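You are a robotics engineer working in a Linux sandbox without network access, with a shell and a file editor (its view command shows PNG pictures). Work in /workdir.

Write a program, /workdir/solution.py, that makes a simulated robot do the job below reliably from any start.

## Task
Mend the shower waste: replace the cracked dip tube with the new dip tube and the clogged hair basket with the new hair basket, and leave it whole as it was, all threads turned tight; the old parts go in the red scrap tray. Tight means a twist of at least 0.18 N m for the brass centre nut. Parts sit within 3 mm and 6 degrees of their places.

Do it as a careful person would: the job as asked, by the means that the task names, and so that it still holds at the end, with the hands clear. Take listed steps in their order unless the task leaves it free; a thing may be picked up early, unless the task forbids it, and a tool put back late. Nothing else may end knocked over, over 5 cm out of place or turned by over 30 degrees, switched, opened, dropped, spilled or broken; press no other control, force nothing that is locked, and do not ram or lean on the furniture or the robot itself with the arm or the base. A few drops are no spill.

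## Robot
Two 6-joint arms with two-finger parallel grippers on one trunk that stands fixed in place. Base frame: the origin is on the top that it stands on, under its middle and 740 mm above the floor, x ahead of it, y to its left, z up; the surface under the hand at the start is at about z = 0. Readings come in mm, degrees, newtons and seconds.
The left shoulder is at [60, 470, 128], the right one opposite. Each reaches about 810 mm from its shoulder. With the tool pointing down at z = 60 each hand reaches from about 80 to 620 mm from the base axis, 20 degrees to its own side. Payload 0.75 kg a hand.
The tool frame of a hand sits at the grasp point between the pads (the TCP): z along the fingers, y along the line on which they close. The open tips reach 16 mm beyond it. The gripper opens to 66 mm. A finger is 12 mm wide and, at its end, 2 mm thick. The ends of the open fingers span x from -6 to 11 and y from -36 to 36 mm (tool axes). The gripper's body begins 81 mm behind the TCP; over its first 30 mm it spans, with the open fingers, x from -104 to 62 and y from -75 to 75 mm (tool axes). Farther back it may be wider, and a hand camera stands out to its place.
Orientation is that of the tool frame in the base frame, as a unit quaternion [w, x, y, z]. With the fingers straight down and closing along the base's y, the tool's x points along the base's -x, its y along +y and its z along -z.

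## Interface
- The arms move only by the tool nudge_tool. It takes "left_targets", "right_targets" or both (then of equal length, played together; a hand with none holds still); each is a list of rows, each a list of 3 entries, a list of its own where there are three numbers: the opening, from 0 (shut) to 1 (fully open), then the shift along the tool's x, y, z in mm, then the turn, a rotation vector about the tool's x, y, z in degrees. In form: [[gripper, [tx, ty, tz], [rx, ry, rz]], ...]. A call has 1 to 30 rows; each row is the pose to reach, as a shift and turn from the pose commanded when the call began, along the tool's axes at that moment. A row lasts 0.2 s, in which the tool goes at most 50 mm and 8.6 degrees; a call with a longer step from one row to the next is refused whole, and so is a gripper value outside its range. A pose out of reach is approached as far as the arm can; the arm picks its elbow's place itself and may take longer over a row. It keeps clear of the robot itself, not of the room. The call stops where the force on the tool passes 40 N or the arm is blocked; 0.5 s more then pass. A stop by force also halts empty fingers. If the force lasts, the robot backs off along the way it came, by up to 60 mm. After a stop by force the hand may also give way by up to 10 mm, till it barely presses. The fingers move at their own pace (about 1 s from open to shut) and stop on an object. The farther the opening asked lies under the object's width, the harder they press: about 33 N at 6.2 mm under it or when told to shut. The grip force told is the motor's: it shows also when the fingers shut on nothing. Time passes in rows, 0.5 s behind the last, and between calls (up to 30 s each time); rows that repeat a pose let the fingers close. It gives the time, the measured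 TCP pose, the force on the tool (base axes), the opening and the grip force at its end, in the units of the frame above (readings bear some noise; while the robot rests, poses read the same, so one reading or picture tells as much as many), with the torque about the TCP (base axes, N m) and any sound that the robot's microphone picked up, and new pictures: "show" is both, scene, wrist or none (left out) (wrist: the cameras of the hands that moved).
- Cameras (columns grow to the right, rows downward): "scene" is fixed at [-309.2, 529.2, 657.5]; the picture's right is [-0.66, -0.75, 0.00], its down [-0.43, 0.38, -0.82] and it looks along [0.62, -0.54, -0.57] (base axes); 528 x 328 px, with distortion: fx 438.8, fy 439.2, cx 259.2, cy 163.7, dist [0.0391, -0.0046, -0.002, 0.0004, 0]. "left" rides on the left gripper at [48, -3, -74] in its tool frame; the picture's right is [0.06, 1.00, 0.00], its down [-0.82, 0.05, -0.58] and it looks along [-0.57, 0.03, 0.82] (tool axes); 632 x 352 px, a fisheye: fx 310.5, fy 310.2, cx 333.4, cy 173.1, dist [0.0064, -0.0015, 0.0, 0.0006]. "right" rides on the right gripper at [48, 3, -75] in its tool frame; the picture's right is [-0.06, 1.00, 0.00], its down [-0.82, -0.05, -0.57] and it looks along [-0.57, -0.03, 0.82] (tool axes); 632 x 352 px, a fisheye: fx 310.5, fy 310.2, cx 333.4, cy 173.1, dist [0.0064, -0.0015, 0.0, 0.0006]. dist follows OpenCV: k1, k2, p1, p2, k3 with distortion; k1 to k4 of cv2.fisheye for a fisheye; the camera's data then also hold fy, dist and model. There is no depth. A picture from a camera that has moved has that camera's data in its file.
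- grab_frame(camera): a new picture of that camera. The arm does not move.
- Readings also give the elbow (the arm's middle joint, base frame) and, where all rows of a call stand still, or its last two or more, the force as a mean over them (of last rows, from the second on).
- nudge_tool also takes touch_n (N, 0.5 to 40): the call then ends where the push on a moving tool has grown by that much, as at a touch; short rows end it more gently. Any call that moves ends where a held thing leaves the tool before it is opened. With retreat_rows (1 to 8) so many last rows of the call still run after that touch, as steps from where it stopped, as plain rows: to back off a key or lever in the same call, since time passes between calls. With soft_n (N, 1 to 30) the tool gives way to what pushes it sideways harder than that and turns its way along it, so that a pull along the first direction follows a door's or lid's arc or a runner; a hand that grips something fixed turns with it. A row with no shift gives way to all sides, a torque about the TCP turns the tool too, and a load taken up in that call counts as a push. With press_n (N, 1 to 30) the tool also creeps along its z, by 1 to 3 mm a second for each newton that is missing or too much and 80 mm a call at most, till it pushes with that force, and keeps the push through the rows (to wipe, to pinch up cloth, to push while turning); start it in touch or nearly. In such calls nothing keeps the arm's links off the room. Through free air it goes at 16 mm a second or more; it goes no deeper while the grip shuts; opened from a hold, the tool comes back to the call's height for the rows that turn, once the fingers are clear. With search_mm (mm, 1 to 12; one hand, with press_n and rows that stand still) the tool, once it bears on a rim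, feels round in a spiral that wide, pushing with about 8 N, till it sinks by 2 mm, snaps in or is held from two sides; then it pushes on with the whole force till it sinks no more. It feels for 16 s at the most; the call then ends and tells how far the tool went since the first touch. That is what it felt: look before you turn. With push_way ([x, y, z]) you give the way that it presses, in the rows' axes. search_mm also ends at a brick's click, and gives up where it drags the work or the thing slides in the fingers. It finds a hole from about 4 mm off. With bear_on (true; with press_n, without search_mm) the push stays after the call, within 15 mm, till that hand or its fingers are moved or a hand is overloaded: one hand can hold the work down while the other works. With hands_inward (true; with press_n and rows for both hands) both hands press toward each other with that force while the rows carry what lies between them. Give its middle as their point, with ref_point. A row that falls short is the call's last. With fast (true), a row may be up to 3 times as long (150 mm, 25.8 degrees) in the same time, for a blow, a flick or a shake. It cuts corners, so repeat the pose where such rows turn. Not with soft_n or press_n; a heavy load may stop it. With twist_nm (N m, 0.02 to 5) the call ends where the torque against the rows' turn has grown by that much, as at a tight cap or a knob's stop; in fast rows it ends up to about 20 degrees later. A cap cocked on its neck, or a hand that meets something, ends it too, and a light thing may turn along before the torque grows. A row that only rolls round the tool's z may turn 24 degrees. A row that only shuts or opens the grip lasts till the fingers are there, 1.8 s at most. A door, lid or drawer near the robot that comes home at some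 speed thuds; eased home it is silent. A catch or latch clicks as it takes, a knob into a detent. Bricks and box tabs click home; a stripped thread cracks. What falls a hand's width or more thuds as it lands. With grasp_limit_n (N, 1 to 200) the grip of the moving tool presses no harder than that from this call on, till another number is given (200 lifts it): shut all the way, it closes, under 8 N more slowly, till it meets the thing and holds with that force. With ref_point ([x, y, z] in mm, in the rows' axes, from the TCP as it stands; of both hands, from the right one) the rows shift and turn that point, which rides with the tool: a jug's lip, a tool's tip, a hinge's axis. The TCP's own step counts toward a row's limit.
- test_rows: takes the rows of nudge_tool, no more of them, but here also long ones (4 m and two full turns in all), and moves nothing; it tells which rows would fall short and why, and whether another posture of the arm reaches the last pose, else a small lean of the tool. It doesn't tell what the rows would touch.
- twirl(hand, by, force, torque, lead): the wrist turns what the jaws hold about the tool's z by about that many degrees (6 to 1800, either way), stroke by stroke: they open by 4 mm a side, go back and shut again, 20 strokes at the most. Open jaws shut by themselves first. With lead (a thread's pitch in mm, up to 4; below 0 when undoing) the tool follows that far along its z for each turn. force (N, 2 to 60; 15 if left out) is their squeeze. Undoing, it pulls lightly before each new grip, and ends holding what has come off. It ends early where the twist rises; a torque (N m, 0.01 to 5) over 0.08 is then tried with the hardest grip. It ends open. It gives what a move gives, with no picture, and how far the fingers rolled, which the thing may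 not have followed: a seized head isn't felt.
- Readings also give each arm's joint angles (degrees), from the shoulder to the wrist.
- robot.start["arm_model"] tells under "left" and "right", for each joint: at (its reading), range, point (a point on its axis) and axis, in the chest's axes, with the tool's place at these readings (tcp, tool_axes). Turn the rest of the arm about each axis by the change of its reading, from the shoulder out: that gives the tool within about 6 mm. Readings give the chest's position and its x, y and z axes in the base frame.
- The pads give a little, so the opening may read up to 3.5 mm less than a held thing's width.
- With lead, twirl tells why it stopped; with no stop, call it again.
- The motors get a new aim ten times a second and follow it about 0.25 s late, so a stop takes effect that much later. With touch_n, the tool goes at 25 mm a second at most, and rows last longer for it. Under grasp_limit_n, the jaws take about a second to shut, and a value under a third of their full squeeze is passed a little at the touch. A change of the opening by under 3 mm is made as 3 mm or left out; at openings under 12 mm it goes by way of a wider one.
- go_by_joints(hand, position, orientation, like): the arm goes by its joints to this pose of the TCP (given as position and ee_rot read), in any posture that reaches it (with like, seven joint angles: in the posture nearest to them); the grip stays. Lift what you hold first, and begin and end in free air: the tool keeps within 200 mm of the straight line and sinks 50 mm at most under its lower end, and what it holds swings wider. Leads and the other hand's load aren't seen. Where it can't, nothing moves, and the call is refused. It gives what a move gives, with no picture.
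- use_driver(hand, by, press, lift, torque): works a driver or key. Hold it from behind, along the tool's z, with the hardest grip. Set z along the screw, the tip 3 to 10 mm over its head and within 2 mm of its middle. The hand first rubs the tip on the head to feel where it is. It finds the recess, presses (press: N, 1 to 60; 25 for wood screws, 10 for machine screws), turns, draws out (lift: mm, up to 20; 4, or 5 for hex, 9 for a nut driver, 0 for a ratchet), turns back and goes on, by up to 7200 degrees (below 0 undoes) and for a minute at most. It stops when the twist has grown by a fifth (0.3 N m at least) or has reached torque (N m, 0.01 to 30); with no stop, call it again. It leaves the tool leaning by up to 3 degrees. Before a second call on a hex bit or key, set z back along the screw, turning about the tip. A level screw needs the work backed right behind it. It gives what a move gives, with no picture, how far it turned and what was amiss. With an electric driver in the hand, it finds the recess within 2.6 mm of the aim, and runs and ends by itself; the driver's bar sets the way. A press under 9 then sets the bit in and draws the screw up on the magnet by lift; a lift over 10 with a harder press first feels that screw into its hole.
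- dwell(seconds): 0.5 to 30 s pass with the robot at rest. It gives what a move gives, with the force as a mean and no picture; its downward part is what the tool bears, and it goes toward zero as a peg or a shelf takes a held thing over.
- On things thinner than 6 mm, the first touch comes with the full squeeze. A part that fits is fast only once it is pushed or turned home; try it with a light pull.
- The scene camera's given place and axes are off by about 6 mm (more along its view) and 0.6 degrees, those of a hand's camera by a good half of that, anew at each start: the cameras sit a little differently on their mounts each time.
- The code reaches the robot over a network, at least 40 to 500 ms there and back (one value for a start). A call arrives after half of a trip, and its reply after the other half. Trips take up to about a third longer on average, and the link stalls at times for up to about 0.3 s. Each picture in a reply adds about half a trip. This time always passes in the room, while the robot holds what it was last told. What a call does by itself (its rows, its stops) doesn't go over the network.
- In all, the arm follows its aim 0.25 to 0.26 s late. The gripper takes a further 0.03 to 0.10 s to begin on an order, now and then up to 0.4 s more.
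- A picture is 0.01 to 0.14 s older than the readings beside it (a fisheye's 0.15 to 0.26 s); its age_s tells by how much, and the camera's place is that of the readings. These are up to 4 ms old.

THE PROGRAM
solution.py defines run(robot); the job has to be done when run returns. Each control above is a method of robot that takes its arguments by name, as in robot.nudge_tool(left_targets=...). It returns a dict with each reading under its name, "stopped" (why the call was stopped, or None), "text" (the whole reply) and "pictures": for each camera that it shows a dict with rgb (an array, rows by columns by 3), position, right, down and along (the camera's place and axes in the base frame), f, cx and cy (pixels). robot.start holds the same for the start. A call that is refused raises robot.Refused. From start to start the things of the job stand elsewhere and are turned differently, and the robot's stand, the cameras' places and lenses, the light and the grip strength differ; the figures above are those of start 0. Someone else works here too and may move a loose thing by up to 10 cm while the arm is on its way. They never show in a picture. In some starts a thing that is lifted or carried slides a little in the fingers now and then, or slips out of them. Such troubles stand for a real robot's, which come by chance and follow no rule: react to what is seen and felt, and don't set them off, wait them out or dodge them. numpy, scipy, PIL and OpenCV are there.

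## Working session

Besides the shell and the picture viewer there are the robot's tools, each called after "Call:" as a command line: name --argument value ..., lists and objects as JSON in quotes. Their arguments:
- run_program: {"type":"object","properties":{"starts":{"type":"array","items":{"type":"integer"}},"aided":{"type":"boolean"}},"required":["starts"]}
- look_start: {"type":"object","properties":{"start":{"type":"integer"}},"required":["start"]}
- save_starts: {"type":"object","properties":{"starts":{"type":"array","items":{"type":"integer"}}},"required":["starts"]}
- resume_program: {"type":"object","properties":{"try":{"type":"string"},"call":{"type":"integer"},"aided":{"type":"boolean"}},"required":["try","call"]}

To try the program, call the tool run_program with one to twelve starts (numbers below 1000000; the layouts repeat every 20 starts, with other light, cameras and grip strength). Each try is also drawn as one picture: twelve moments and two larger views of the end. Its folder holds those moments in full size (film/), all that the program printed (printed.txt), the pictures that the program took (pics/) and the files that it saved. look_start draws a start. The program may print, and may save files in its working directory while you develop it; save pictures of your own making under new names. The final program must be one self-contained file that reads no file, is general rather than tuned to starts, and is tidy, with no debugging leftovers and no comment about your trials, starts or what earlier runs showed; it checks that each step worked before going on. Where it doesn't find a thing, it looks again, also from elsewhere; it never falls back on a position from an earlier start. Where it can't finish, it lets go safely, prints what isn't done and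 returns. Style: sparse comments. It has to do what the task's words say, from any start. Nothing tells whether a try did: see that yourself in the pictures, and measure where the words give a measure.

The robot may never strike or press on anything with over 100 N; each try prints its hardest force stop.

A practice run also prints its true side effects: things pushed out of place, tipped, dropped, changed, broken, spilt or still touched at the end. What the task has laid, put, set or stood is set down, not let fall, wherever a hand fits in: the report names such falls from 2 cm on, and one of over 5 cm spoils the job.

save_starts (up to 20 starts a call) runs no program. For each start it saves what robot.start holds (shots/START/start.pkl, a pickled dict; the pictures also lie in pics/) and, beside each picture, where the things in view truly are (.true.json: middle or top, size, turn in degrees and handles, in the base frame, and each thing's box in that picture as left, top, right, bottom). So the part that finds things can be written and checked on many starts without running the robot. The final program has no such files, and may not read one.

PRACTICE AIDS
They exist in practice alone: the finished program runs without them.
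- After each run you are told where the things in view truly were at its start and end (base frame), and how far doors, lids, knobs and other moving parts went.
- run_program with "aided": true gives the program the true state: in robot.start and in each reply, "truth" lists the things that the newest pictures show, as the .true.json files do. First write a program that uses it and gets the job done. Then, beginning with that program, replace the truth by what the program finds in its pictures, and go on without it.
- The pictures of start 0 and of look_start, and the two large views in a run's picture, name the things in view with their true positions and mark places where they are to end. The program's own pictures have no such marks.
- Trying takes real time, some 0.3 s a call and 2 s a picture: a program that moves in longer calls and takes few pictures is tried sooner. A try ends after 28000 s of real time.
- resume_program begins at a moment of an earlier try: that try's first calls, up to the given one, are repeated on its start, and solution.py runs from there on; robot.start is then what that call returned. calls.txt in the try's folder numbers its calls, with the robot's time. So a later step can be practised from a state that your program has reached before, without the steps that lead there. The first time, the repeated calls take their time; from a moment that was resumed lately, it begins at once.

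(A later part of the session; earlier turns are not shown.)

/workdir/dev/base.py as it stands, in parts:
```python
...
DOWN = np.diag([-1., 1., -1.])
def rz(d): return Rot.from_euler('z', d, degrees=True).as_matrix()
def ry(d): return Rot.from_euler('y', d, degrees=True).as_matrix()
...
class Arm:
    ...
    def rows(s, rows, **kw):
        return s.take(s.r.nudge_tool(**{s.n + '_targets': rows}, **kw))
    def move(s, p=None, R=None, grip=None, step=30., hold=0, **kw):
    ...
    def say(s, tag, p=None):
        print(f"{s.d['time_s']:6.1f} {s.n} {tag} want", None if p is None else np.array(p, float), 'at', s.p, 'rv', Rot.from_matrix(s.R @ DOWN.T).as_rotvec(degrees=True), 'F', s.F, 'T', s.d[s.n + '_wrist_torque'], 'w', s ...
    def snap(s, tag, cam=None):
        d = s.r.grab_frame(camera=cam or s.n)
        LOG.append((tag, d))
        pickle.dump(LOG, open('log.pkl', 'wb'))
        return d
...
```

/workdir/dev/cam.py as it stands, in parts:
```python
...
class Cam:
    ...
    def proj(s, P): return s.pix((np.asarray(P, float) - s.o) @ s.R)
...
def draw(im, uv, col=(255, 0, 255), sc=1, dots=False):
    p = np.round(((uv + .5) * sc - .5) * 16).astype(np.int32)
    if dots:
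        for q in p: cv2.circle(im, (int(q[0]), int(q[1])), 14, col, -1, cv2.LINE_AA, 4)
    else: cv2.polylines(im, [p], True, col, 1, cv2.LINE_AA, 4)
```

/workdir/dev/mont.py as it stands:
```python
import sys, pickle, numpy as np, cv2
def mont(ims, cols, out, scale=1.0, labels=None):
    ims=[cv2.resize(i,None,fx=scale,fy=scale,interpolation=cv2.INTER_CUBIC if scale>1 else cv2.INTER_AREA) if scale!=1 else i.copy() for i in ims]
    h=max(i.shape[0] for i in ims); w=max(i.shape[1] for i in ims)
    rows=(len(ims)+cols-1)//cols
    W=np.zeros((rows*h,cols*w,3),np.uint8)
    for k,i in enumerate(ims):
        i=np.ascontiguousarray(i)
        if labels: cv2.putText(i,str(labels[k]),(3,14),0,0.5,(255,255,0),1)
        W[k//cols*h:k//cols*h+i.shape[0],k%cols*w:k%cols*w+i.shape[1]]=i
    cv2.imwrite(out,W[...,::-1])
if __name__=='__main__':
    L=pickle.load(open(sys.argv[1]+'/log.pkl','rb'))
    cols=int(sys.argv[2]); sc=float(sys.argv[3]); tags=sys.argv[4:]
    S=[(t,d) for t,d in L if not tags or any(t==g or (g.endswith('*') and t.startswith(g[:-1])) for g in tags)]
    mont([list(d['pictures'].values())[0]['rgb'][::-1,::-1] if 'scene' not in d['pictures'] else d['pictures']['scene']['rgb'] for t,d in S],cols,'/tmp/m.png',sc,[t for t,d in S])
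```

View /tmp/m.png

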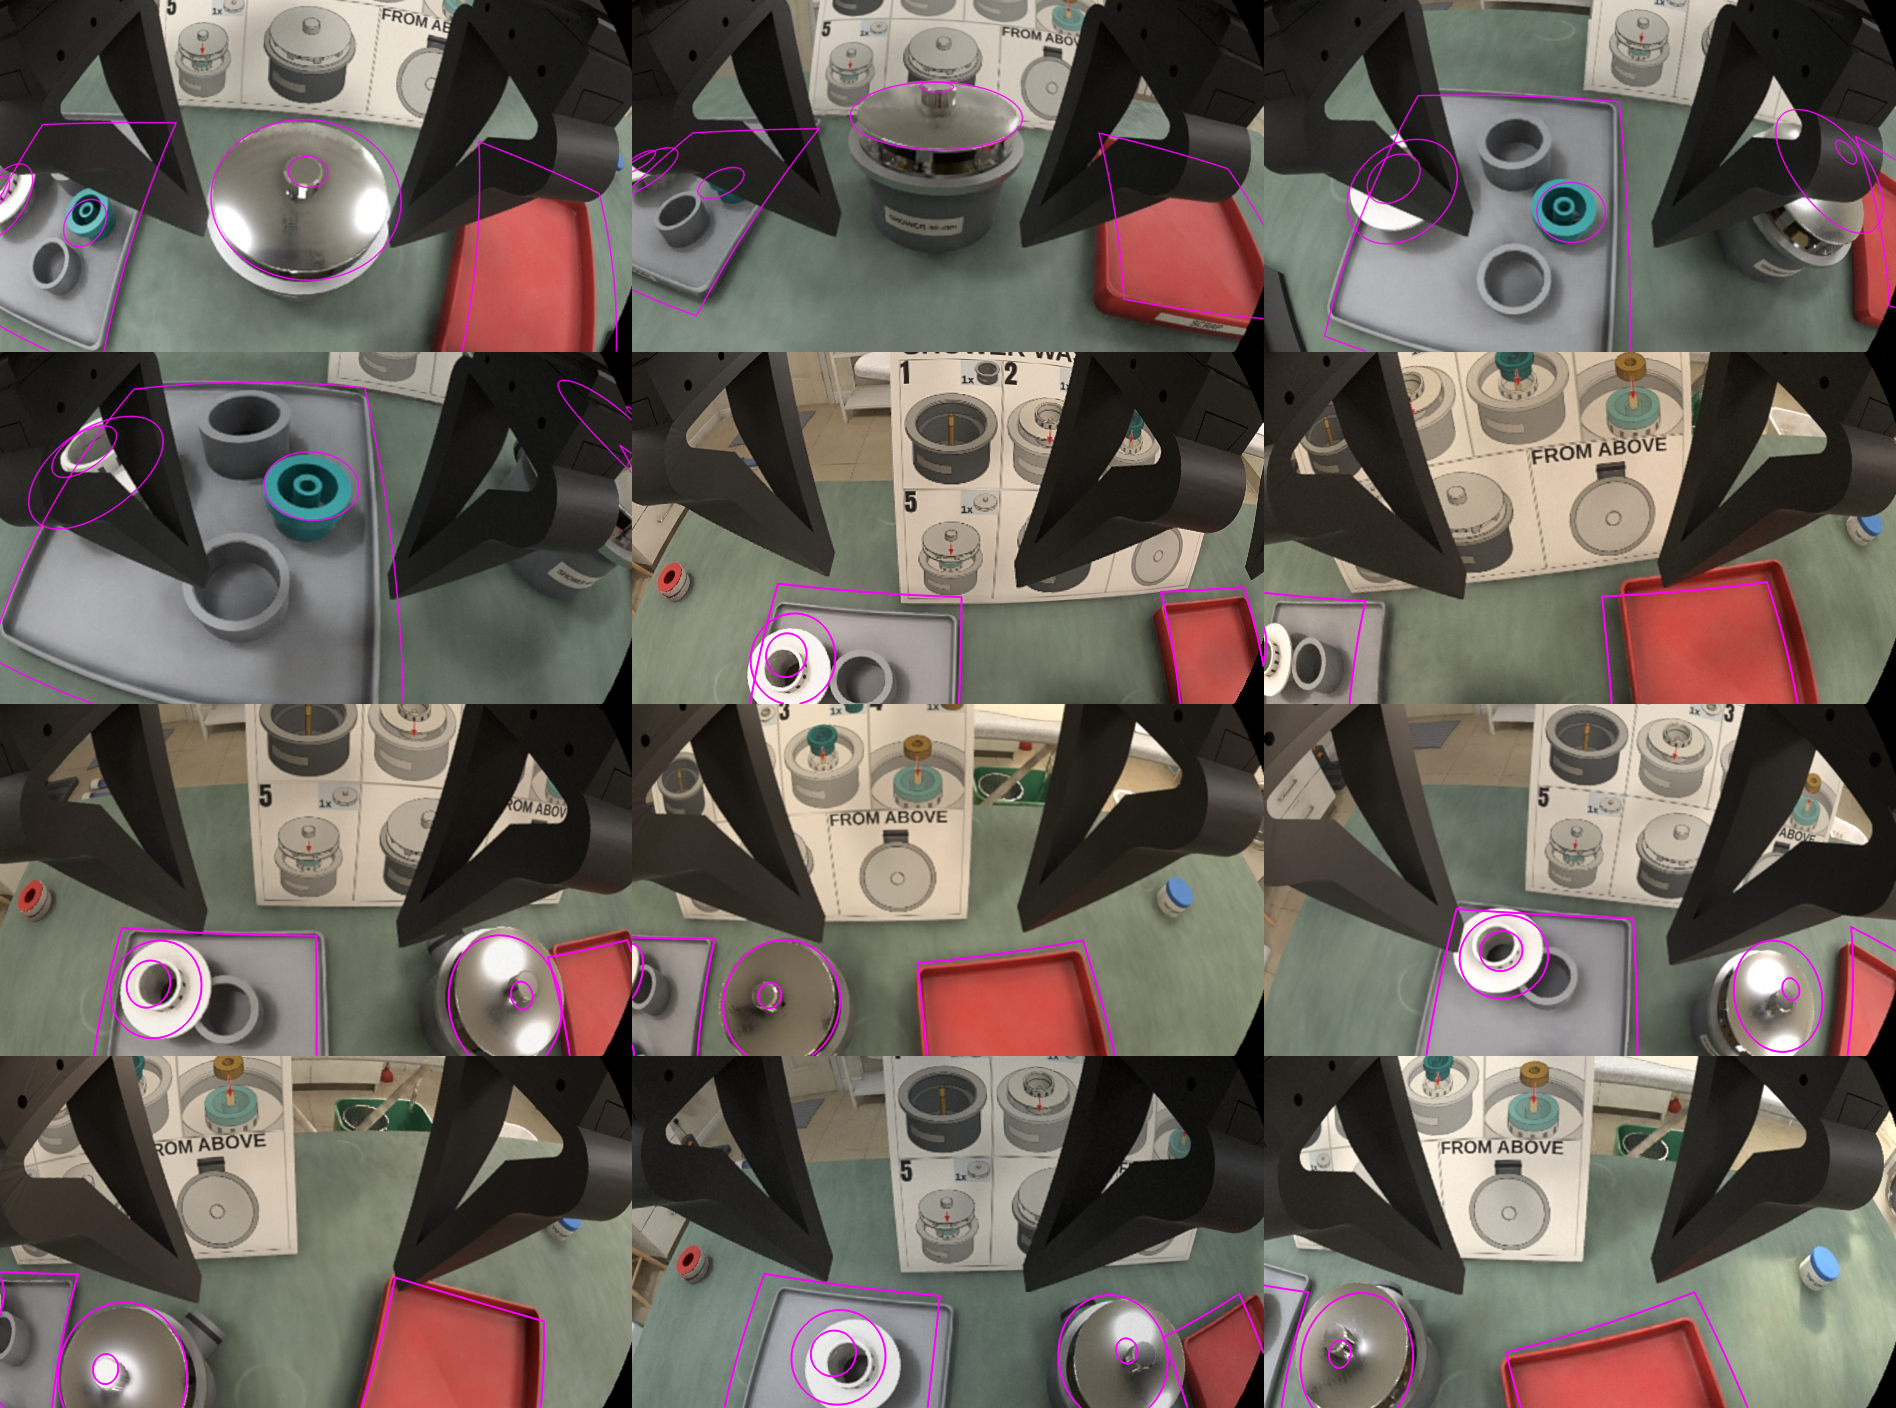

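```bash
cd /workdir; cat >> dev/base.py <<'EOF'
def tr(d, *names):
    for t in d.get('truth', []):
        if 'centre' in t and any(n in t['name'] for n in names): print('     T', t['name'], t['centre'], 'yaw', t['yaw'], 'tilt', t['tilt'], t['foot_top_z'])
def settle(A, p, R, n=3, tol=0.7):
    for _ in range(n):
        A.move(p, R)
        if np.linalg.norm(A.p - p) < tol: break
EOF
cat > dev/e2.py <<'EOF'
def run(robot):
    L, R = Arm(robot, 'left'), Arm(robot, 'right')
    L.move([275, 110, 130], rz(-90) @ ry(-45) @ DOWN); 
    settle(R, [275, -31, 170], DOWN); R.snap('above'); L.snap('side0')
    settle(R, [275, -31, 135], DOWN); R.snap('above2'); L.snap('side1')
    settle(R, [275, -31, 119], DOWN); R.snap('above3'); tr(L.snap('side2'), 'cover', 'body')
    d = R.move(grip=0, hold=1); print(d['text']); R.snap('grip'); tr(L.snap('side3'), 'cover', 'body')
    for k in range(4):
        d = R.rows([[0, [0, 0, -3], [0, 0, 0]]] * 3); R.say('lift'); print(d['text'].split('chest axes')[-1][60:])
        tr(L.snap('lift%d' % k), 'cover', 'body')
EOF
cat dev/base.py dev/e2.py > solution.py
```

```text
(no output)
```

Call:
run_program --starts '[0]' --aided true

```text
start 0: the program ran to its end; ended at 27 s after 27 calls; force stops 0; side effects: sw cover is still touched; picture: runs/003_start0/film.png
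truly, at the start (base frame, mm): shower waste body middle [285.0, -32.0, 45.0], turned -95.0 degrees; new dip tube middle [269.0, 302.0, 28.0], turned -171.0 degrees; new hair basket middle [263.0, 166.0, 19.0], turned -88.0 degrees; chrome waste cover middle [275.0, -31.0, 90.0], turned -95.0 degrees; cracked dip tube middle [275.0, -31.0, 42.0], turned -95.0 degrees; red scrap tray top [252.0, -283.0, 4.0], turned -108.0 degrees; waste spares tray middle [275.0, 235.0, 19.0], turned -90.0 degrees; red scrap tray middle [252.0, -283.0, 14.0], turned -108.0 degrees; shower waste leaflet middle [533.0, -51.0, 133.0], turned -90.0 degrees
truly, at the end (base frame, mm): shower waste body middle [286.0, -29.0, 45.0], turned -95.0 degrees; new dip tube middle [269.0, 302.0, 28.0], turned -171.0 degrees; new hair basket middle [263.0, 166.0, 19.0], turned -88.0 degrees; chrome waste cover middle [276.0, -28.0, 90.0], turned -95.0 degrees; cracked dip tube middle [276.0, -28.0, 42.0], turned -95.0 degrees; clogged hair basket middle [276.0, -28.0, 60.0], turned -95.0 degrees; red scrap tray top [252.0, -283.0, 4.0], turned -108.0 degrees; waste spares tray middle [275.0, 235.0, 19.0], turned -90.0 degrees; shower waste leaflet middle [533.0, -51.0, 133.0], turned -90.0 degrees; red scrap tray middle [252.0, -283.0, 14.0], turned -108.0 degrees
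 0.    0.   -0.34] F [0.8 1.5 1.7] T [-0.09, 0.1, 0.01] w 66.0 0.1 None
     T shower waste body [285.0, -32.0, 45.0] yaw -95.0 tilt 0 [0.0, 89.0]
     T chrome waste cover [275.0, -31.0, 90.0] yaw -95.0 tilt 0 [67.0, 112.0]
  18.6 right move want None at [276.6 -35.7 117.8] rv [-1.15 -0.11 -0.8 ] F [-2.1 -7.6  6.6] T [-0.41, -0.05, -0.01] w 22.6 33.2 None
time_s: 18.6
left_position: [275.4, 108.9, 133.1]
left_ee_rot: [0.276, 0.654, 0.65, -0.271]
left_force: [-1.0, 0.2, 1.5]
left_mean force: [-0.4, -0.19, 1.01]
left_wrist_torque: [0.02, -0.06, 0.0]
left_width: 66.0
left_gripper_force: 0.1
left_joint angles: [45.6, -1.8, 0.0, 123.3, 56.3, 36.5, -85.1]
left_elbow: [95.1, 433.8, 430.0]
right_position: [276.6, -35.7, 117.8]
right_ee_rot: [0.001, 0.007, 1.0, -0.01]
right_force: [-2.1, -7.6, 6.6]
right_mean force: [-1.55, -5.42, 5.84]
right_wrist_torque: [-0.41, -0.05, -0.01]
right_width: 22.6
right_gripper_force: 33.2
right_joint angles: [63.7, 27.8, 0.0, 71.4, -0.5, 81.8, 64.6]
right_elbow: [145.0, -297.1, 366.0]
right joints allow a turn about the tool's z of: [110.0, -240.0]
chest position: [-0.2, -0.0, 128.1]
chest axes: [[1.0, 0.0, 0.0001], [0.0, 1.0, 0.0], [-0.0001, 0.0, 1.0]]
     T shower waste body [286.0, -29.0, 45.0] yaw -95.0 tilt 0 [0.0, 89.0]
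     T chrome waste cover [276.0, -28.0, 90.0] yaw -95.0 tilt 0 [67.0, 112.0]
  20.9 right lift want None at [276.7 -35.6 117.8] rv [-1.15  0.   -0.8 ] F [ -3.6 -10.5   1.9] T [-0.02, -0.14, 0.01] w 22.6 32.9 None

     T shower waste body [286.0, -29.0, 45.0] yaw -95.0 tilt 0 [0.0, 89.0]
     T chrome waste cover [276.0, -28.0, 90.0] yaw -95.0 tilt 0 [67.0, 112.0]
  22.8 right lift want None at [276.7 -35.6 117.8] rv [-1.15  0.   -0.92] F [-2.6 -7.7 -2.3] T [0.21, -0.2, 0.01] w 22.6 32.9 None

     T shower waste body [286.0, -29.0, 45.0] yaw -95.0 tilt 0 [0.0, 89.0]
     T chrome waste cover [276.0, -28.0, 90.0] yaw -95.0 tilt 0 [67.0, 112.0]
  24.7 right lift want None at [276.7 -35.6 117.8] rv [-1.26  0.11 -0.8 ] F [-1.8 -7.1 -8.1] T [0.36, -0.09, 0.0] w 22.6 33.1 None

     T shower waste body [286.0, -29.0, 45.0] yaw -95.0 tilt 0 [0.0, 89.0]
     T chrome waste cover [276.0, -28.0, 90.0] yaw -95.0 tilt 0 [67.0, 112.0]
  26.6 right lift want None at [276.6 -35.7 117.9] rv [-1.38  0.23 -0.8 ] F [ -2.   -6.1 -11. ] T [0.34, -0.13, -0.02] w 22.6 33.1 None

     T shower waste body [286.0, -29.0, 45.0] yaw -95.0 tilt 0 [0.0, 89.0]
     T chrome waste cover [276.0, -28.0, 90.0] yaw -95.0 tilt 0 [67.0, 112.0]
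```

```bash
cd /workdir; head -12 runs/003_start0/printed.txt | cut -c1-200; python3 dev/mont.py runs/003_start0 2 1.4 above above3 grip side1 side2 side3
```

```text
   3.7 left move want [275. 110. 130.] at [276.6 108.6 135.7] rv [-34.62 -36.31 -85.25] F [ 1.1 -0.8  1.8] T [0.03, -0.1, 0.06] w 66.0 0.0 None
   5.7 right move want [275. -31. 170.] at [272.2 -33.5 172.6] rv [-0.69  0.23  0.23] F [-3.1 -7.1 -1.4] T [-0.04, 0.06, -0.03] w 66.0 0.1 None
   6.7 right move want [275. -31. 170.] at [274.3 -28.4 171.6] rv [ 0.34 -0.34  0.  ] F [-1.  -3.6 -0.4] T [-0.1, 0.07, 0.01] w 66.0 0.0 None
   7.7 right move want [275. -31. 170.] at [275.9 -28.5 169.7] rv [ 0.46 -0.46 -0.11] F [0.8 3.5 1.7] T [-0.11, 0.07, -0.03] w 66.0 0.0 None
   9.8 right move want [275. -31. 135.] at [275.4 -31.1 137.8] rv [ 0.34  0.   -0.11] F [0.2 1.2 2.1] T [-0.1, 0.08, -0.01] w 66.0 0.1 None
  10.9 right move want [275. -31. 135.] at [275.5 -31.3 133.4] rv [ 0.    0.23 -0.11] F [-0.2 -0.3  1.6] T [0.02, -0.04, 0.02] w 66.0 0.0 None
  11.9 right move want [275. -31. 135.] at [275.4 -31.5 133.2] rv [-0.11  0.23 -0.11] F [-1.7 -2.7  0.8] T [0.16, -0.11, 0.0] w 66.0 0.1 None
  13.8 right move want [275. -31. 119.] at [276.  -31.7 122. ] rv [ 0.23 -0.11  0.23] F [ 0.3 -0.3  2.7] T [-0.05, 0.05, 0.0] w 66.0 0.0 None
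  14.8 right move want [275. -31. 119.] at [275.9 -31.4 118.9] rv [0.11 0.   0.23] F [0.7 1.6 3. ] T [-0.12, 0.1, -0.03] w 66.0 0.0 None
  15.8 right move want [275. -31. 119.] at [275.6 -31.7 118.1] rv [ 0.    0.   -0.34] F [0.8 1.5 1.7] T [-0.09, 0.1, 0.01] w 66.0 0.1 None
     T shower waste body [285.0, -32.0, 45.0] yaw -95.0 tilt 0 [0.0, 89.0]
     T chrome waste cover [275.0, -31.0, 90.0] yaw -95.0 tilt 0 [67.0, 112.0]
```

View /tmp/m.png

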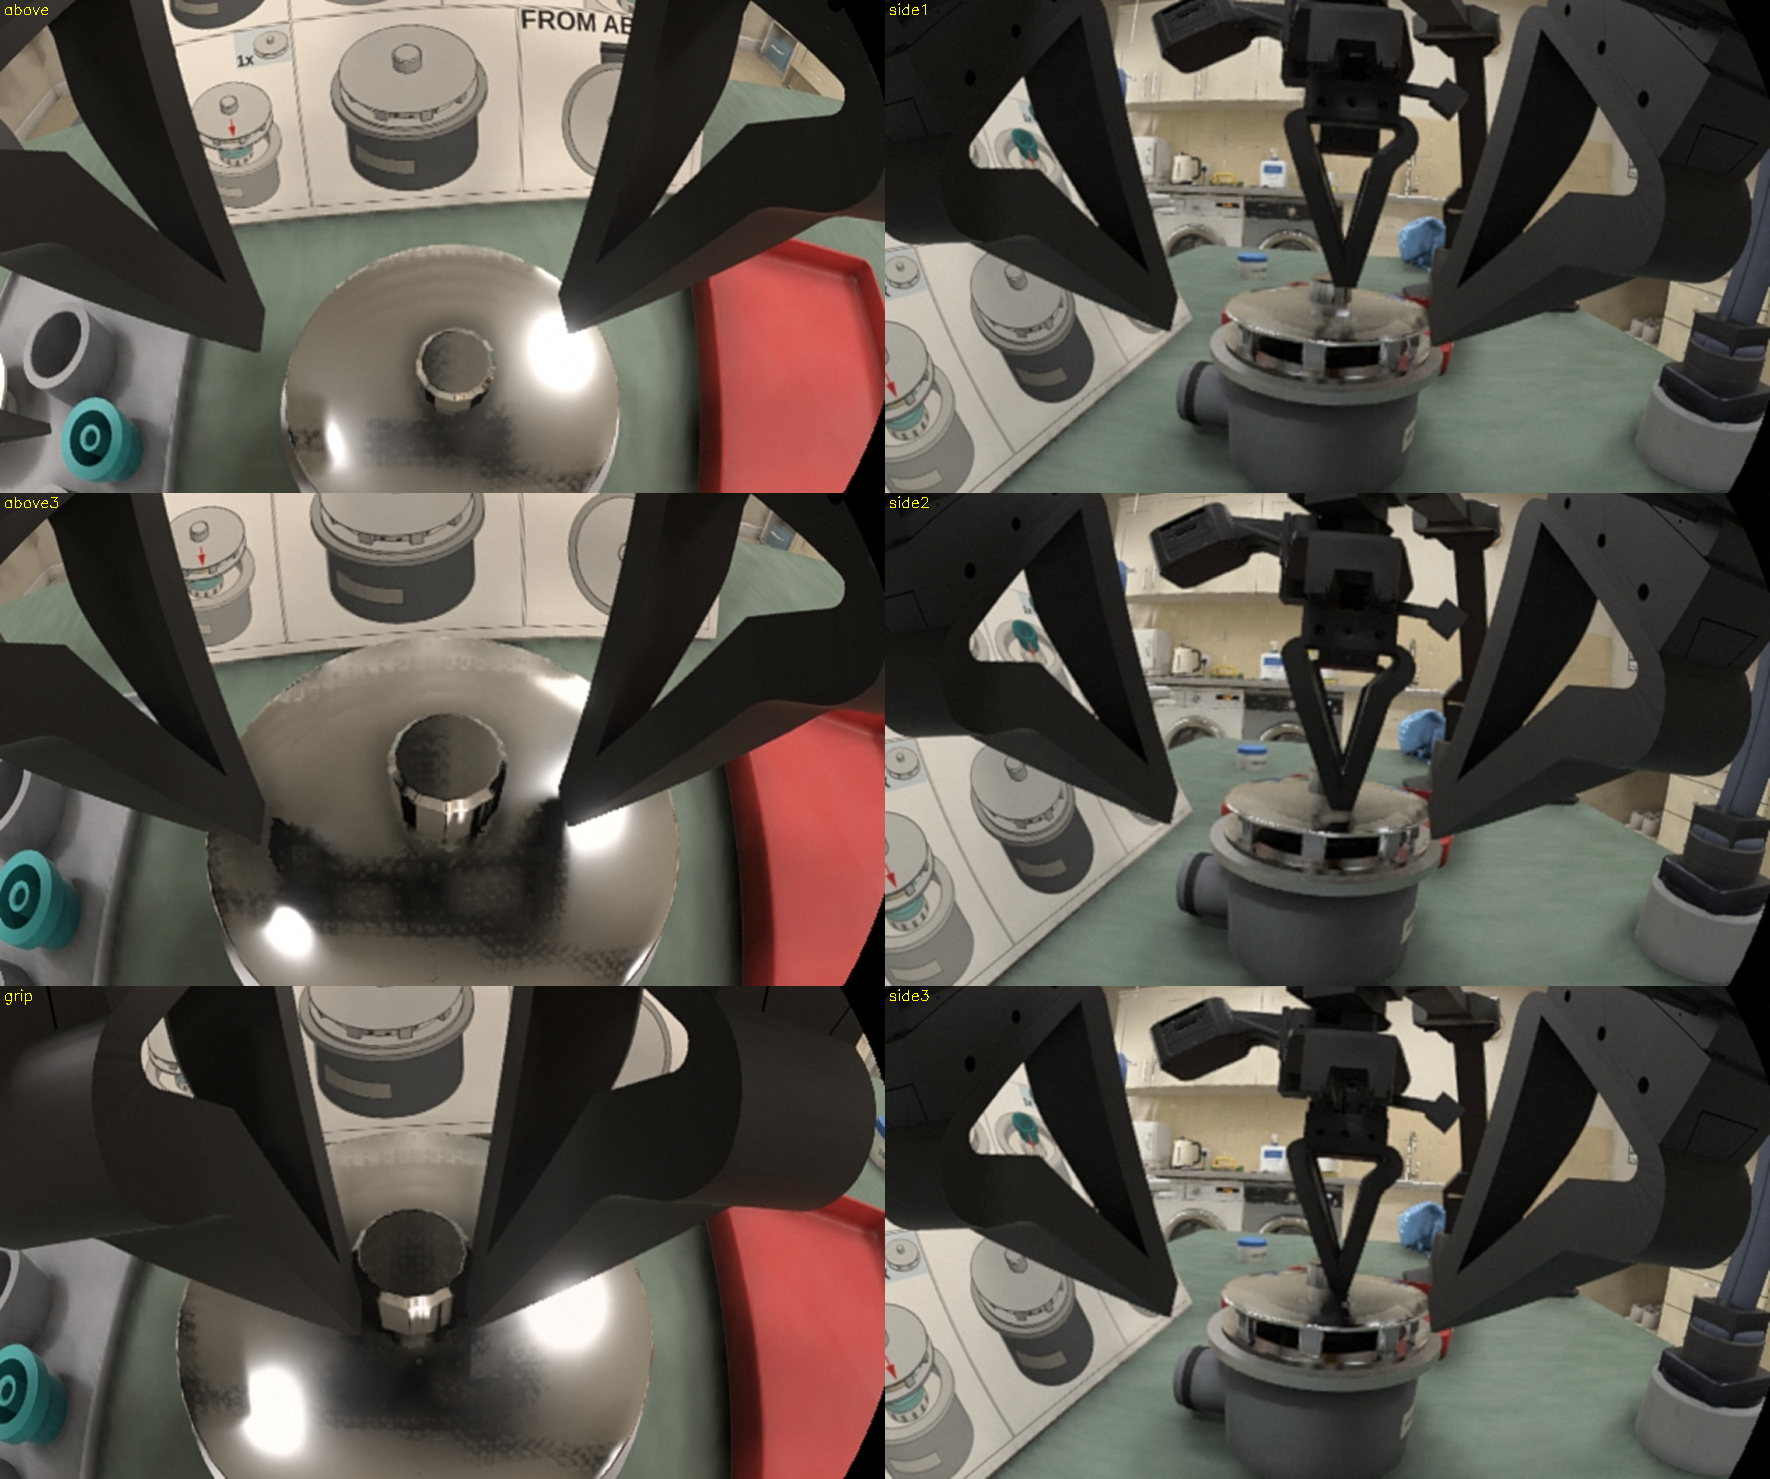

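```bash
cd /workdir; cat > dev/e3.py <<'EOF'
def run(robot):
    L, R = Arm(robot, 'left'), Arm(robot, 'right')
    R.grip = 0
    for k in range(8):
        d = R.rows([[0, [0, 0, -4], [0, 0, 0]]] * 3); R.say('lift'); print(d['text'].split('chest axes')[-1][75:])
        tr(L.snap('lift%d' % k), 'cover', 'body')
EOF
cat dev/base.py dev/e3.py > solution.py; tail -4 runs/003_start0/calls.txt
```

```text
24 24.7 s nudge_tool
25 25.0 s grab_frame
26 26.6 s nudge_tool
27 26.9 s grab_frame
```

Call:
resume_program --try "003_start0" --call 26 --aided true

```text
start 0: the program ran to its end; ended at 42 s after 16 calls; force stops 0; side effects: sw cover is still touched; picture: runs/004_start0/film.png
truly, at the start (base frame, mm): shower waste body middle [285.0, -32.0, 45.0], turned -95.0 degrees; new dip tube middle [269.0, 302.0, 28.0], turned -171.0 degrees; new hair basket middle [263.0, 166.0, 19.0], turned -88.0 degrees; chrome waste cover middle [275.0, -31.0, 90.0], turned -95.0 degrees; cracked dip tube middle [275.0, -31.0, 42.0], turned -95.0 degrees; red scrap tray top [252.0, -283.0, 4.0], turned -108.0 degrees; waste spares tray middle [275.0, 235.0, 19.0], turned -90.0 degrees; red scrap tray middle [252.0, -283.0, 14.0], turned -108.0 degrees; shower waste leaflet middle [533.0, -51.0, 133.0], turned -90.0 degrees
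truly, at the end (base frame, mm): shower waste body middle [281.0, -30.0, 64.0], turned -95.0 degrees; new dip tube middle [269.0, 302.0, 28.0], turned -171.0 degrees; new hair basket middle [263.0, 166.0, 19.0], turned -88.0 degrees; chrome waste cover middle [271.0, -28.0, 109.0], turned -95.0 degrees; cracked dip tube middle [271.0, -29.0, 61.0], turned -95.0 degrees; clogged hair basket middle [271.0, -29.0, 79.0], turned -95.0 degrees; red scrap tray top [252.0, -283.0, 4.0], turned -108.0 degrees; waste spares tray middle [275.0, 235.0, 19.0], turned -90.0 degrees; shower waste leaflet middle [533.0, -51.0, 133.0], turned -90.0 degrees; red scrap tray middle [252.0, -283.0, 14.0], turned -108.0 degrees
  28.0 right lift want None at [275.4 -37.1 118.1] rv [-2.06  0.57 -0.8 ] F [ -2.5  -6.9 -15.4] T [0.3, -0.12, -0.03] w 22.6 32.7 None

     T shower waste body [284.0, -31.0, 45.0] yaw -96.0 tilt 0 [0.0, 89.0]
     T chrome waste cover [274.0, -30.0, 90.0] yaw -96.0 tilt 0 [67.0, 112.0]
  29.9 right lift want None at [274.6 -37.7 118.7] rv [-2.52  0.92 -0.8 ] F [ -3.5  -9.3 -16.2] T [0.16, -0.04, -0.02] w 22.6 32.7 None

     T shower waste body [283.0, -32.0, 45.0] yaw -96.0 tilt 1 [0.0, 91.0]
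     T chrome waste cover [273.0, -31.0, 90.0] yaw -96.0 tilt 1 [67.0, 114.0]
  31.7 right lift want None at [274.2 -37.3 122.4] rv [-2.75  1.03 -0.69] F [ -3.7  -9.2 -17.2] T [0.09, 0.03, 0.01] w 22.6 33.2 None

     T shower waste body [282.0, -31.0, 49.0] yaw -95.0 tilt 1 [3.0, 95.0]
     T chrome waste cover [272.0, -30.0, 94.0] yaw -95.0 tilt 1 [70.0, 117.0]
  33.6 right lift want None at [273.3 -36.3 125.4] rv [-2.75  1.03 -0.57] F [ -3.4  -9.4 -17.9] T [0.11, -0.02, -0.01] w 22.6 33.2 None

     T shower waste body [282.0, -31.0, 52.0] yaw -95.0 tilt 1 [6.0, 98.0]
     T chrome waste cover [272.0, -29.0, 97.0] yaw -95.0 tilt 1 [73.0, 120.0]
  35.5 right lift want None at [273.2 -36.5 127.9] rv [-2.98  1.15 -0.57] F [ -4.   -8.4 -17.7] T [0.1, 0.03, 0.03] w 22.6 32.5 None

     T shower waste body [282.0, -31.0, 54.0] yaw -95.0 tilt 1 [8.0, 100.0]
     T chrome waste cover [272.0, -29.0, 99.0] yaw -95.0 tilt 1 [75.0, 123.0]
  37.4 right lift want None at [273.  -35.6 131.5] rv [-2.86  1.15 -0.46] F [ -3.3  -6.4 -16.8] T [0.1, -0.03, 0.02] w 22.6 33.0 None

     T shower waste body [281.0, -30.0, 58.0] yaw -95.0 tilt 1 [12.0, 104.0]
     T chrome waste cover [272.0, -28.0, 103.0] yaw -95.0 tilt 1 [79.0, 127.0]
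  39.2 right lift want None at [272.8 -35.5 135.3] rv [-2.98  1.15 -0.46] F [ -3.9  -7.8 -18.8] T [0.1, 0.01, 0.0] w 22.6 33.3 None

     T shower waste body [281.0, -30.0, 62.0] yaw -95.0 tilt 1 [15.0, 108.0]
     T chrome waste cover [271.0, -28.0, 107.0] yaw -95.0 tilt 1 [83.0, 131.0]
  41.1 right lift want None at [272.8 -35.5 137.5] rv [-3.21  1.26 -0.46] F [ -3.6  -6.8 -18.9] T [0.12, -0.02, -0.02] w 22.6 33.4 None

     T shower waste body [281.0, -30.0, 64.0] yaw -95.0 tilt 1 [17.0, 110.0]
     T chrome waste cover [271.0, -29.0, 109.0] yaw -95.0 tilt 1 [85.0, 133.0]
```

```bash
cd /workdir; cat > dev/crop.py <<'EOF'
import sys, pickle; sys.path.insert(0,'/workdir/dev')
from mont import *
def get(run,tag):
    for t,d in pickle.load(open(f'/workdir/runs/{run}/log.pkl','rb')):
        if t==tag: return d
def pic(run,tag): return list(get(run,tag)['pictures'].values())[0]
def crop(run,tag,x0,y0,x1,y1,g=1.0):
    im=pic(run,tag)['rgb'][::-1,::-1][y0:y1,x0:x1]
    return (255*(im/255.)**g).astype(np.uint8)
EOF
python3 -c "
import sys; sys.path.insert(0,'dev')
from crop import *
mont([crop('003_start0','side0',200,180,420,352,.7),crop('002_start0','body2',200,70,420,260,.7),crop('002_start0','leaf6',210,100,430,240),crop('002_start0','tube2',220,80,440,200)],2,'/tmp/m.png',4)
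"
```

```text
(no output)
```

View /tmp/m.png

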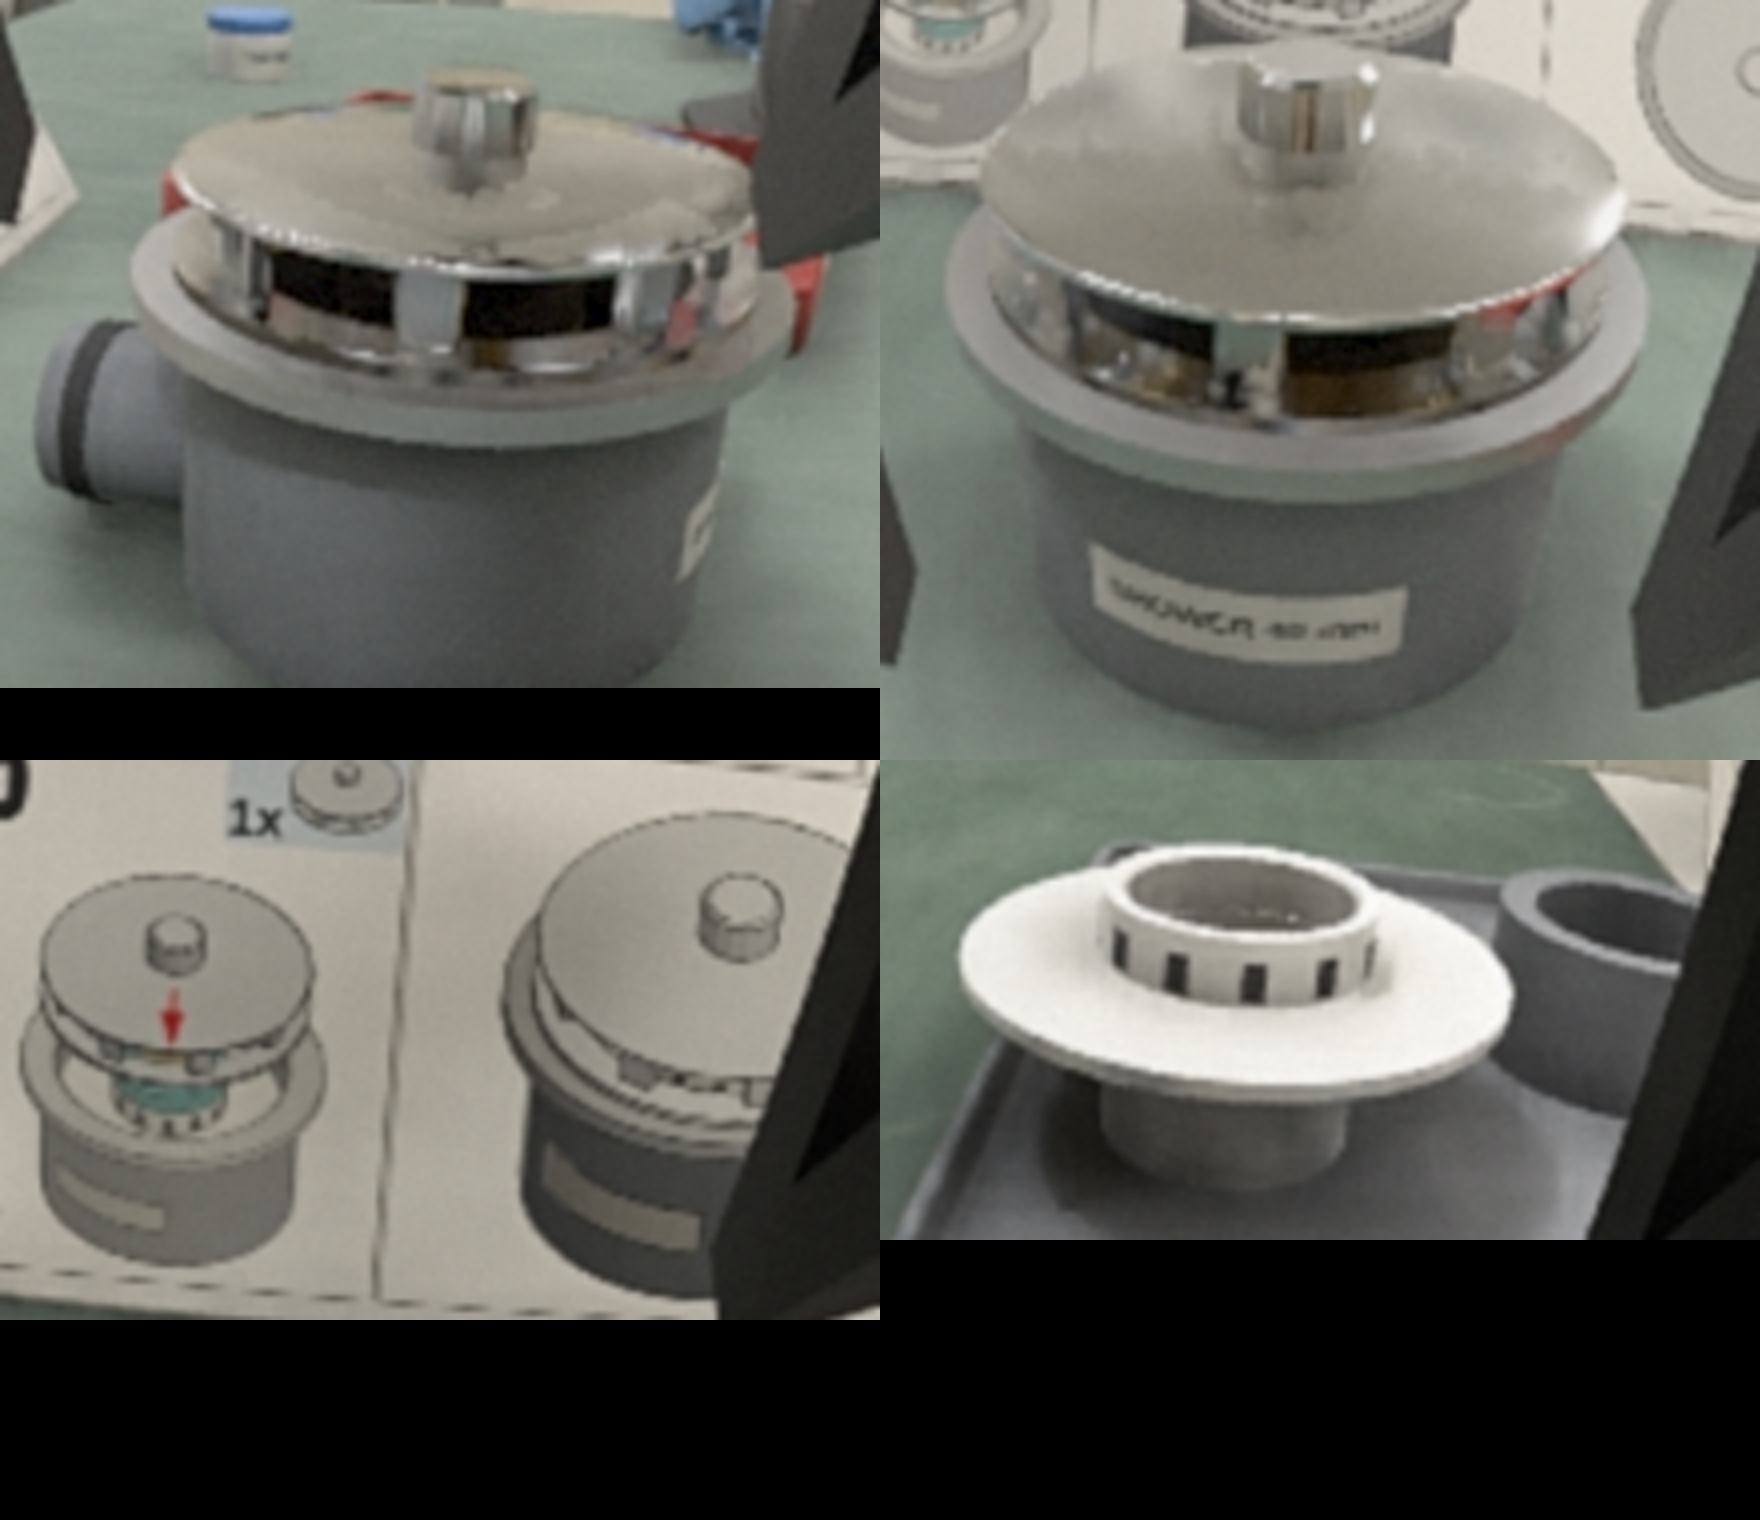

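```bash
cd /workdir; cat > dev/geo.py <<'EOF'
"""interactive-ish geometry measuring: snap model circles to edges, solve poses and free dimensions"""
import sys; sys.path.insert(0,'/workdir/dev')
from cam import *; from crop import *
from scipy.optimize import least_squares
from scipy.spatial.transform import Rotation as Rot
from scipy.ndimage import map_coordinates
def pts(cam, C, ax, r, z, a):
    """a: angle in degrees from the side nearest the camera"""
    ax=ax/np.linalg.norm(ax); v=cam.o-C; e1=v-ax*(v@ax); e1/=np.linalg.norm(e1); e2=np.cross(ax,e1); a=np.radians(a)
    return C+ax*z+r*(np.cos(a)[:,None]*e1+np.sin(a)[:,None]*e2)
def snap(img,uv,n,span):
    s=np.arange(-span-1,span+1.01,.25)
    P=uv[:,None]+n[:,None]*s[None,:,None]
    V=np.stack([map_coordinates(img[...,k],[P[...,1],P[...,0]],order=3,mode='nearest') for k in range(3)],-1)
    G=np.linalg.norm(V[:,8:]-V[:,:-8],axis=-1); s=s[4:-4]
    k=(G*np.exp(-.5*(s/span)**2)).argmax(1); g=G[np.arange(len(G)),k]
    ok=(k>0)&(k<len(s)-1)&(uv[:,0]>2)&(uv[:,0]<629)&(uv[:,1]>2)&(uv[:,1]<349)&(g>6)
    return uv+n*s[k][:,None],ok
def solve(views,dims,free,spans=(4,3,2,1.5,1.5),prior=0.0):
    """views: dict(cam,C,ax,rings=[(rname,zname,a0,a1)])"""
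    val=lambda D,k: D[k] if isinstance(k,str) else k
    for span in spans:
        obs=[]
        for i,v in enumerate(views):
            img=cv2.GaussianBlur(v['cam'].rgb.astype(np.float32),(0,0),.6)
            for r,z,a0,a1 in v['rings']:
                a=np.linspace(a0,a1,max(6,int(abs(a1-a0)/4)))
                f=lambda a: v['cam'].proj(pts(v['cam'],v['C'],v['ax'],val(dims,r),val(dims,z),a))
                uv=f(a); t=f(a+.5)-f(a-.5); n=np.c_[t[:,1],-t[:,0]]; n/=np.linalg.norm(n,axis=1)[:,None]
                q,ok=snap(img,uv,n,span); obs.append((i,r,z,a[ok],q[ok],n[ok]))
        def un(x):
            D=dict(dims); D.update(zip(free,x[:len(free)])); return D,x[len(free):].reshape(-1,5)
        def res(x):
            D,X=un(x); o=[]
            for i,r,z,a,q,n in obs:
                cam=views[i]['cam']; o.append(((cam.proj(pts(cam,X[i,:3],np.r_[X[i,3:]/100,1],val(D,r),val(D,z),a))-q)*n).sum(1))
            o.append((x-x0)*.05)
            return np.concatenate(o)
        x0=np.r_[[dims[k] for k in free],np.concatenate([np.r_[v['C'],v['ax'][:2]/v['ax'][2]*100] for v in views])]
        s=least_squares(res,x0,loss='cauchy',f_scale=span/4)
        dims,X=un(s.x)
        for v,x in zip(views,X): v['C']=x[:3]; v['ax']=np.r_[x[3:]/100,1]
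    print({k:round(float(dims[k]),2) for k in free},'med',np.median(abs(s.fun)).round(2))
    for v in views: print('  C',v['C'].round(1),'tilt',np.degrees(v['ax'][:2]).round(1))
    return dims
def show(views,dims,sc=3,cols=2,R=75,zr=(0,115),g=.75,out='/tmp/m.png'):
    val=lambda D,k: D[k] if isinstance(k,str) else k
    ims=[]
    for v in views:
        cam=v['cam']; im=cv2.resize((255*(cam.rgb/255.)**g).astype(np.uint8),None,fx=sc,fy=sc,interpolation=cv2.INTER_CUBIC); U=[]
        for r,z,a0,a1 in v['rings']:
            uv=cam.proj(pts(cam,v['C'],v['ax'],val(dims,r),val(dims,z),np.linspace(a0,a1,max(6,int(abs(a1-a0)/6))))); draw(im,uv,sc=sc,dots=True); U.append(uv)
        U=np.concatenate(U); lo=np.maximum(U.min(0)-12,0).astype(int)*sc; hi=(U.max(0)+12).astype(int)*sc
        ims.append(im[lo[1]:hi[1],lo[0]:hi[0]][::-1,::-1])
    mont(ims,cols,out)
def V(run,tag,C,rings,ax=(0,0,1)): return dict(cam=Cam(pic(run,tag)),C=np.array(C,float),ax=np.array(ax,float),rings=rings)
EOF
cat > /tmp/a.py <<'EOF'
import sys; sys.path.insert(0,'dev')
from geo import *
D=dict(zf=76,zfb=69,zd=94,rb=55,zk=112,rk=11,rr=58,zr=77)
C=[275,-31,0]
rg=lambda f,d:[(66,'zf',-f,f),(66,'zfb',-55,55),(58,'zd',-d,d),('rk',112,-180,180)]
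vs=[V('003_start0','side0',C,rg(100,180)+[('rb',0,-60,-30)]),V('002_start0','body2',C,rg(100,180)+[('rb',0,-60,60)]),V('002_start0','body',C,[(66,'zf',-70,70),(58,'zd',-180,180),('rk',112,-180,180)])]
vs[0]['C']+=[0,0,0]
show(vs,D,out='/tmp/m1.png',cols=3,sc=3)
EOF
python3 /tmp/a.py
```

```text
(no output)
```

View /tmp/m1.png

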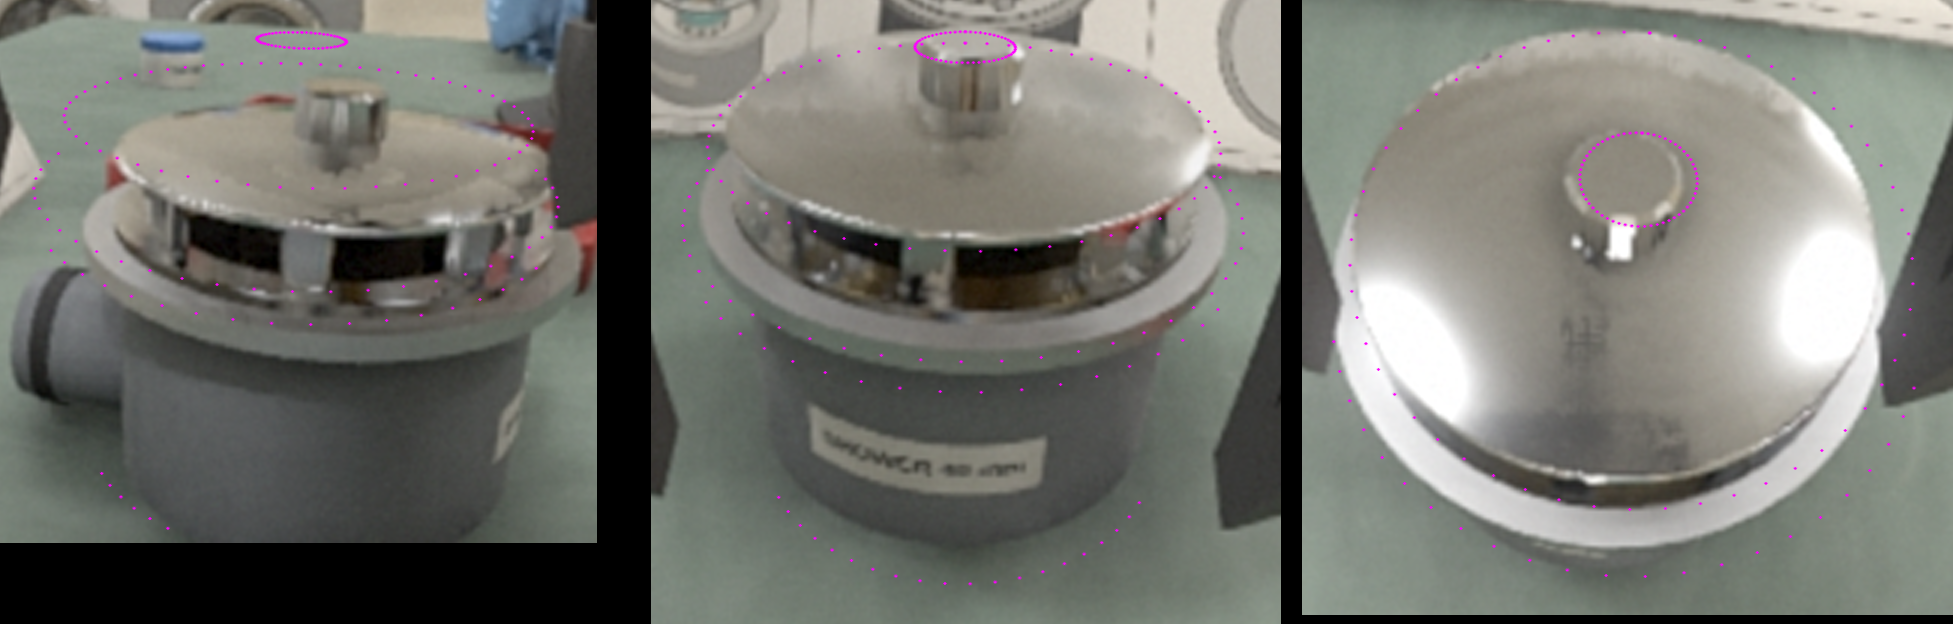

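```bash
cd /workdir; cat > dev/e4.py <<'EOF'
def frame(z, y):
    z = np.array(z, float); z /= np.linalg.norm(z); y = np.array(y, float); y -= z * (y @ z); y /= np.linalg.norm(y)
    return np.c_[np.cross(y, z), y, z]
def run(robot):
    L, R = Arm(robot, 'left'), Arm(robot, 'right')
    a = np.radians(35); u = np.array([-0.4, 0.917, 0]); up = np.array([0, 0, 1.])
    z = -u * np.cos(a) - up * np.sin(a)
    RL = frame(z, up)
    print(RL)
    C = np.array([275, -31, 0.])
    tip = C + u * 61 + up * 72
    L.move([260, 130, 200], frame(z - up, RL[:, 1]), grip=0.5)
    settle(L, tip - z * (16 + 40), RL); L.snap('L0'); print(L.d['left_joint angles'])
    R.move(C + u * 30 + [-30, 0, 190], rz(-40) @ DOWN); R.snap('R0')
    settle(L, tip - z * (16 + 15), RL); L.snap('L1'); R.snap('R1'); R.snap('S', 'scene')
EOF
cat dev/base.py dev/e4.py > solution.py
```

```text
(no output)
```

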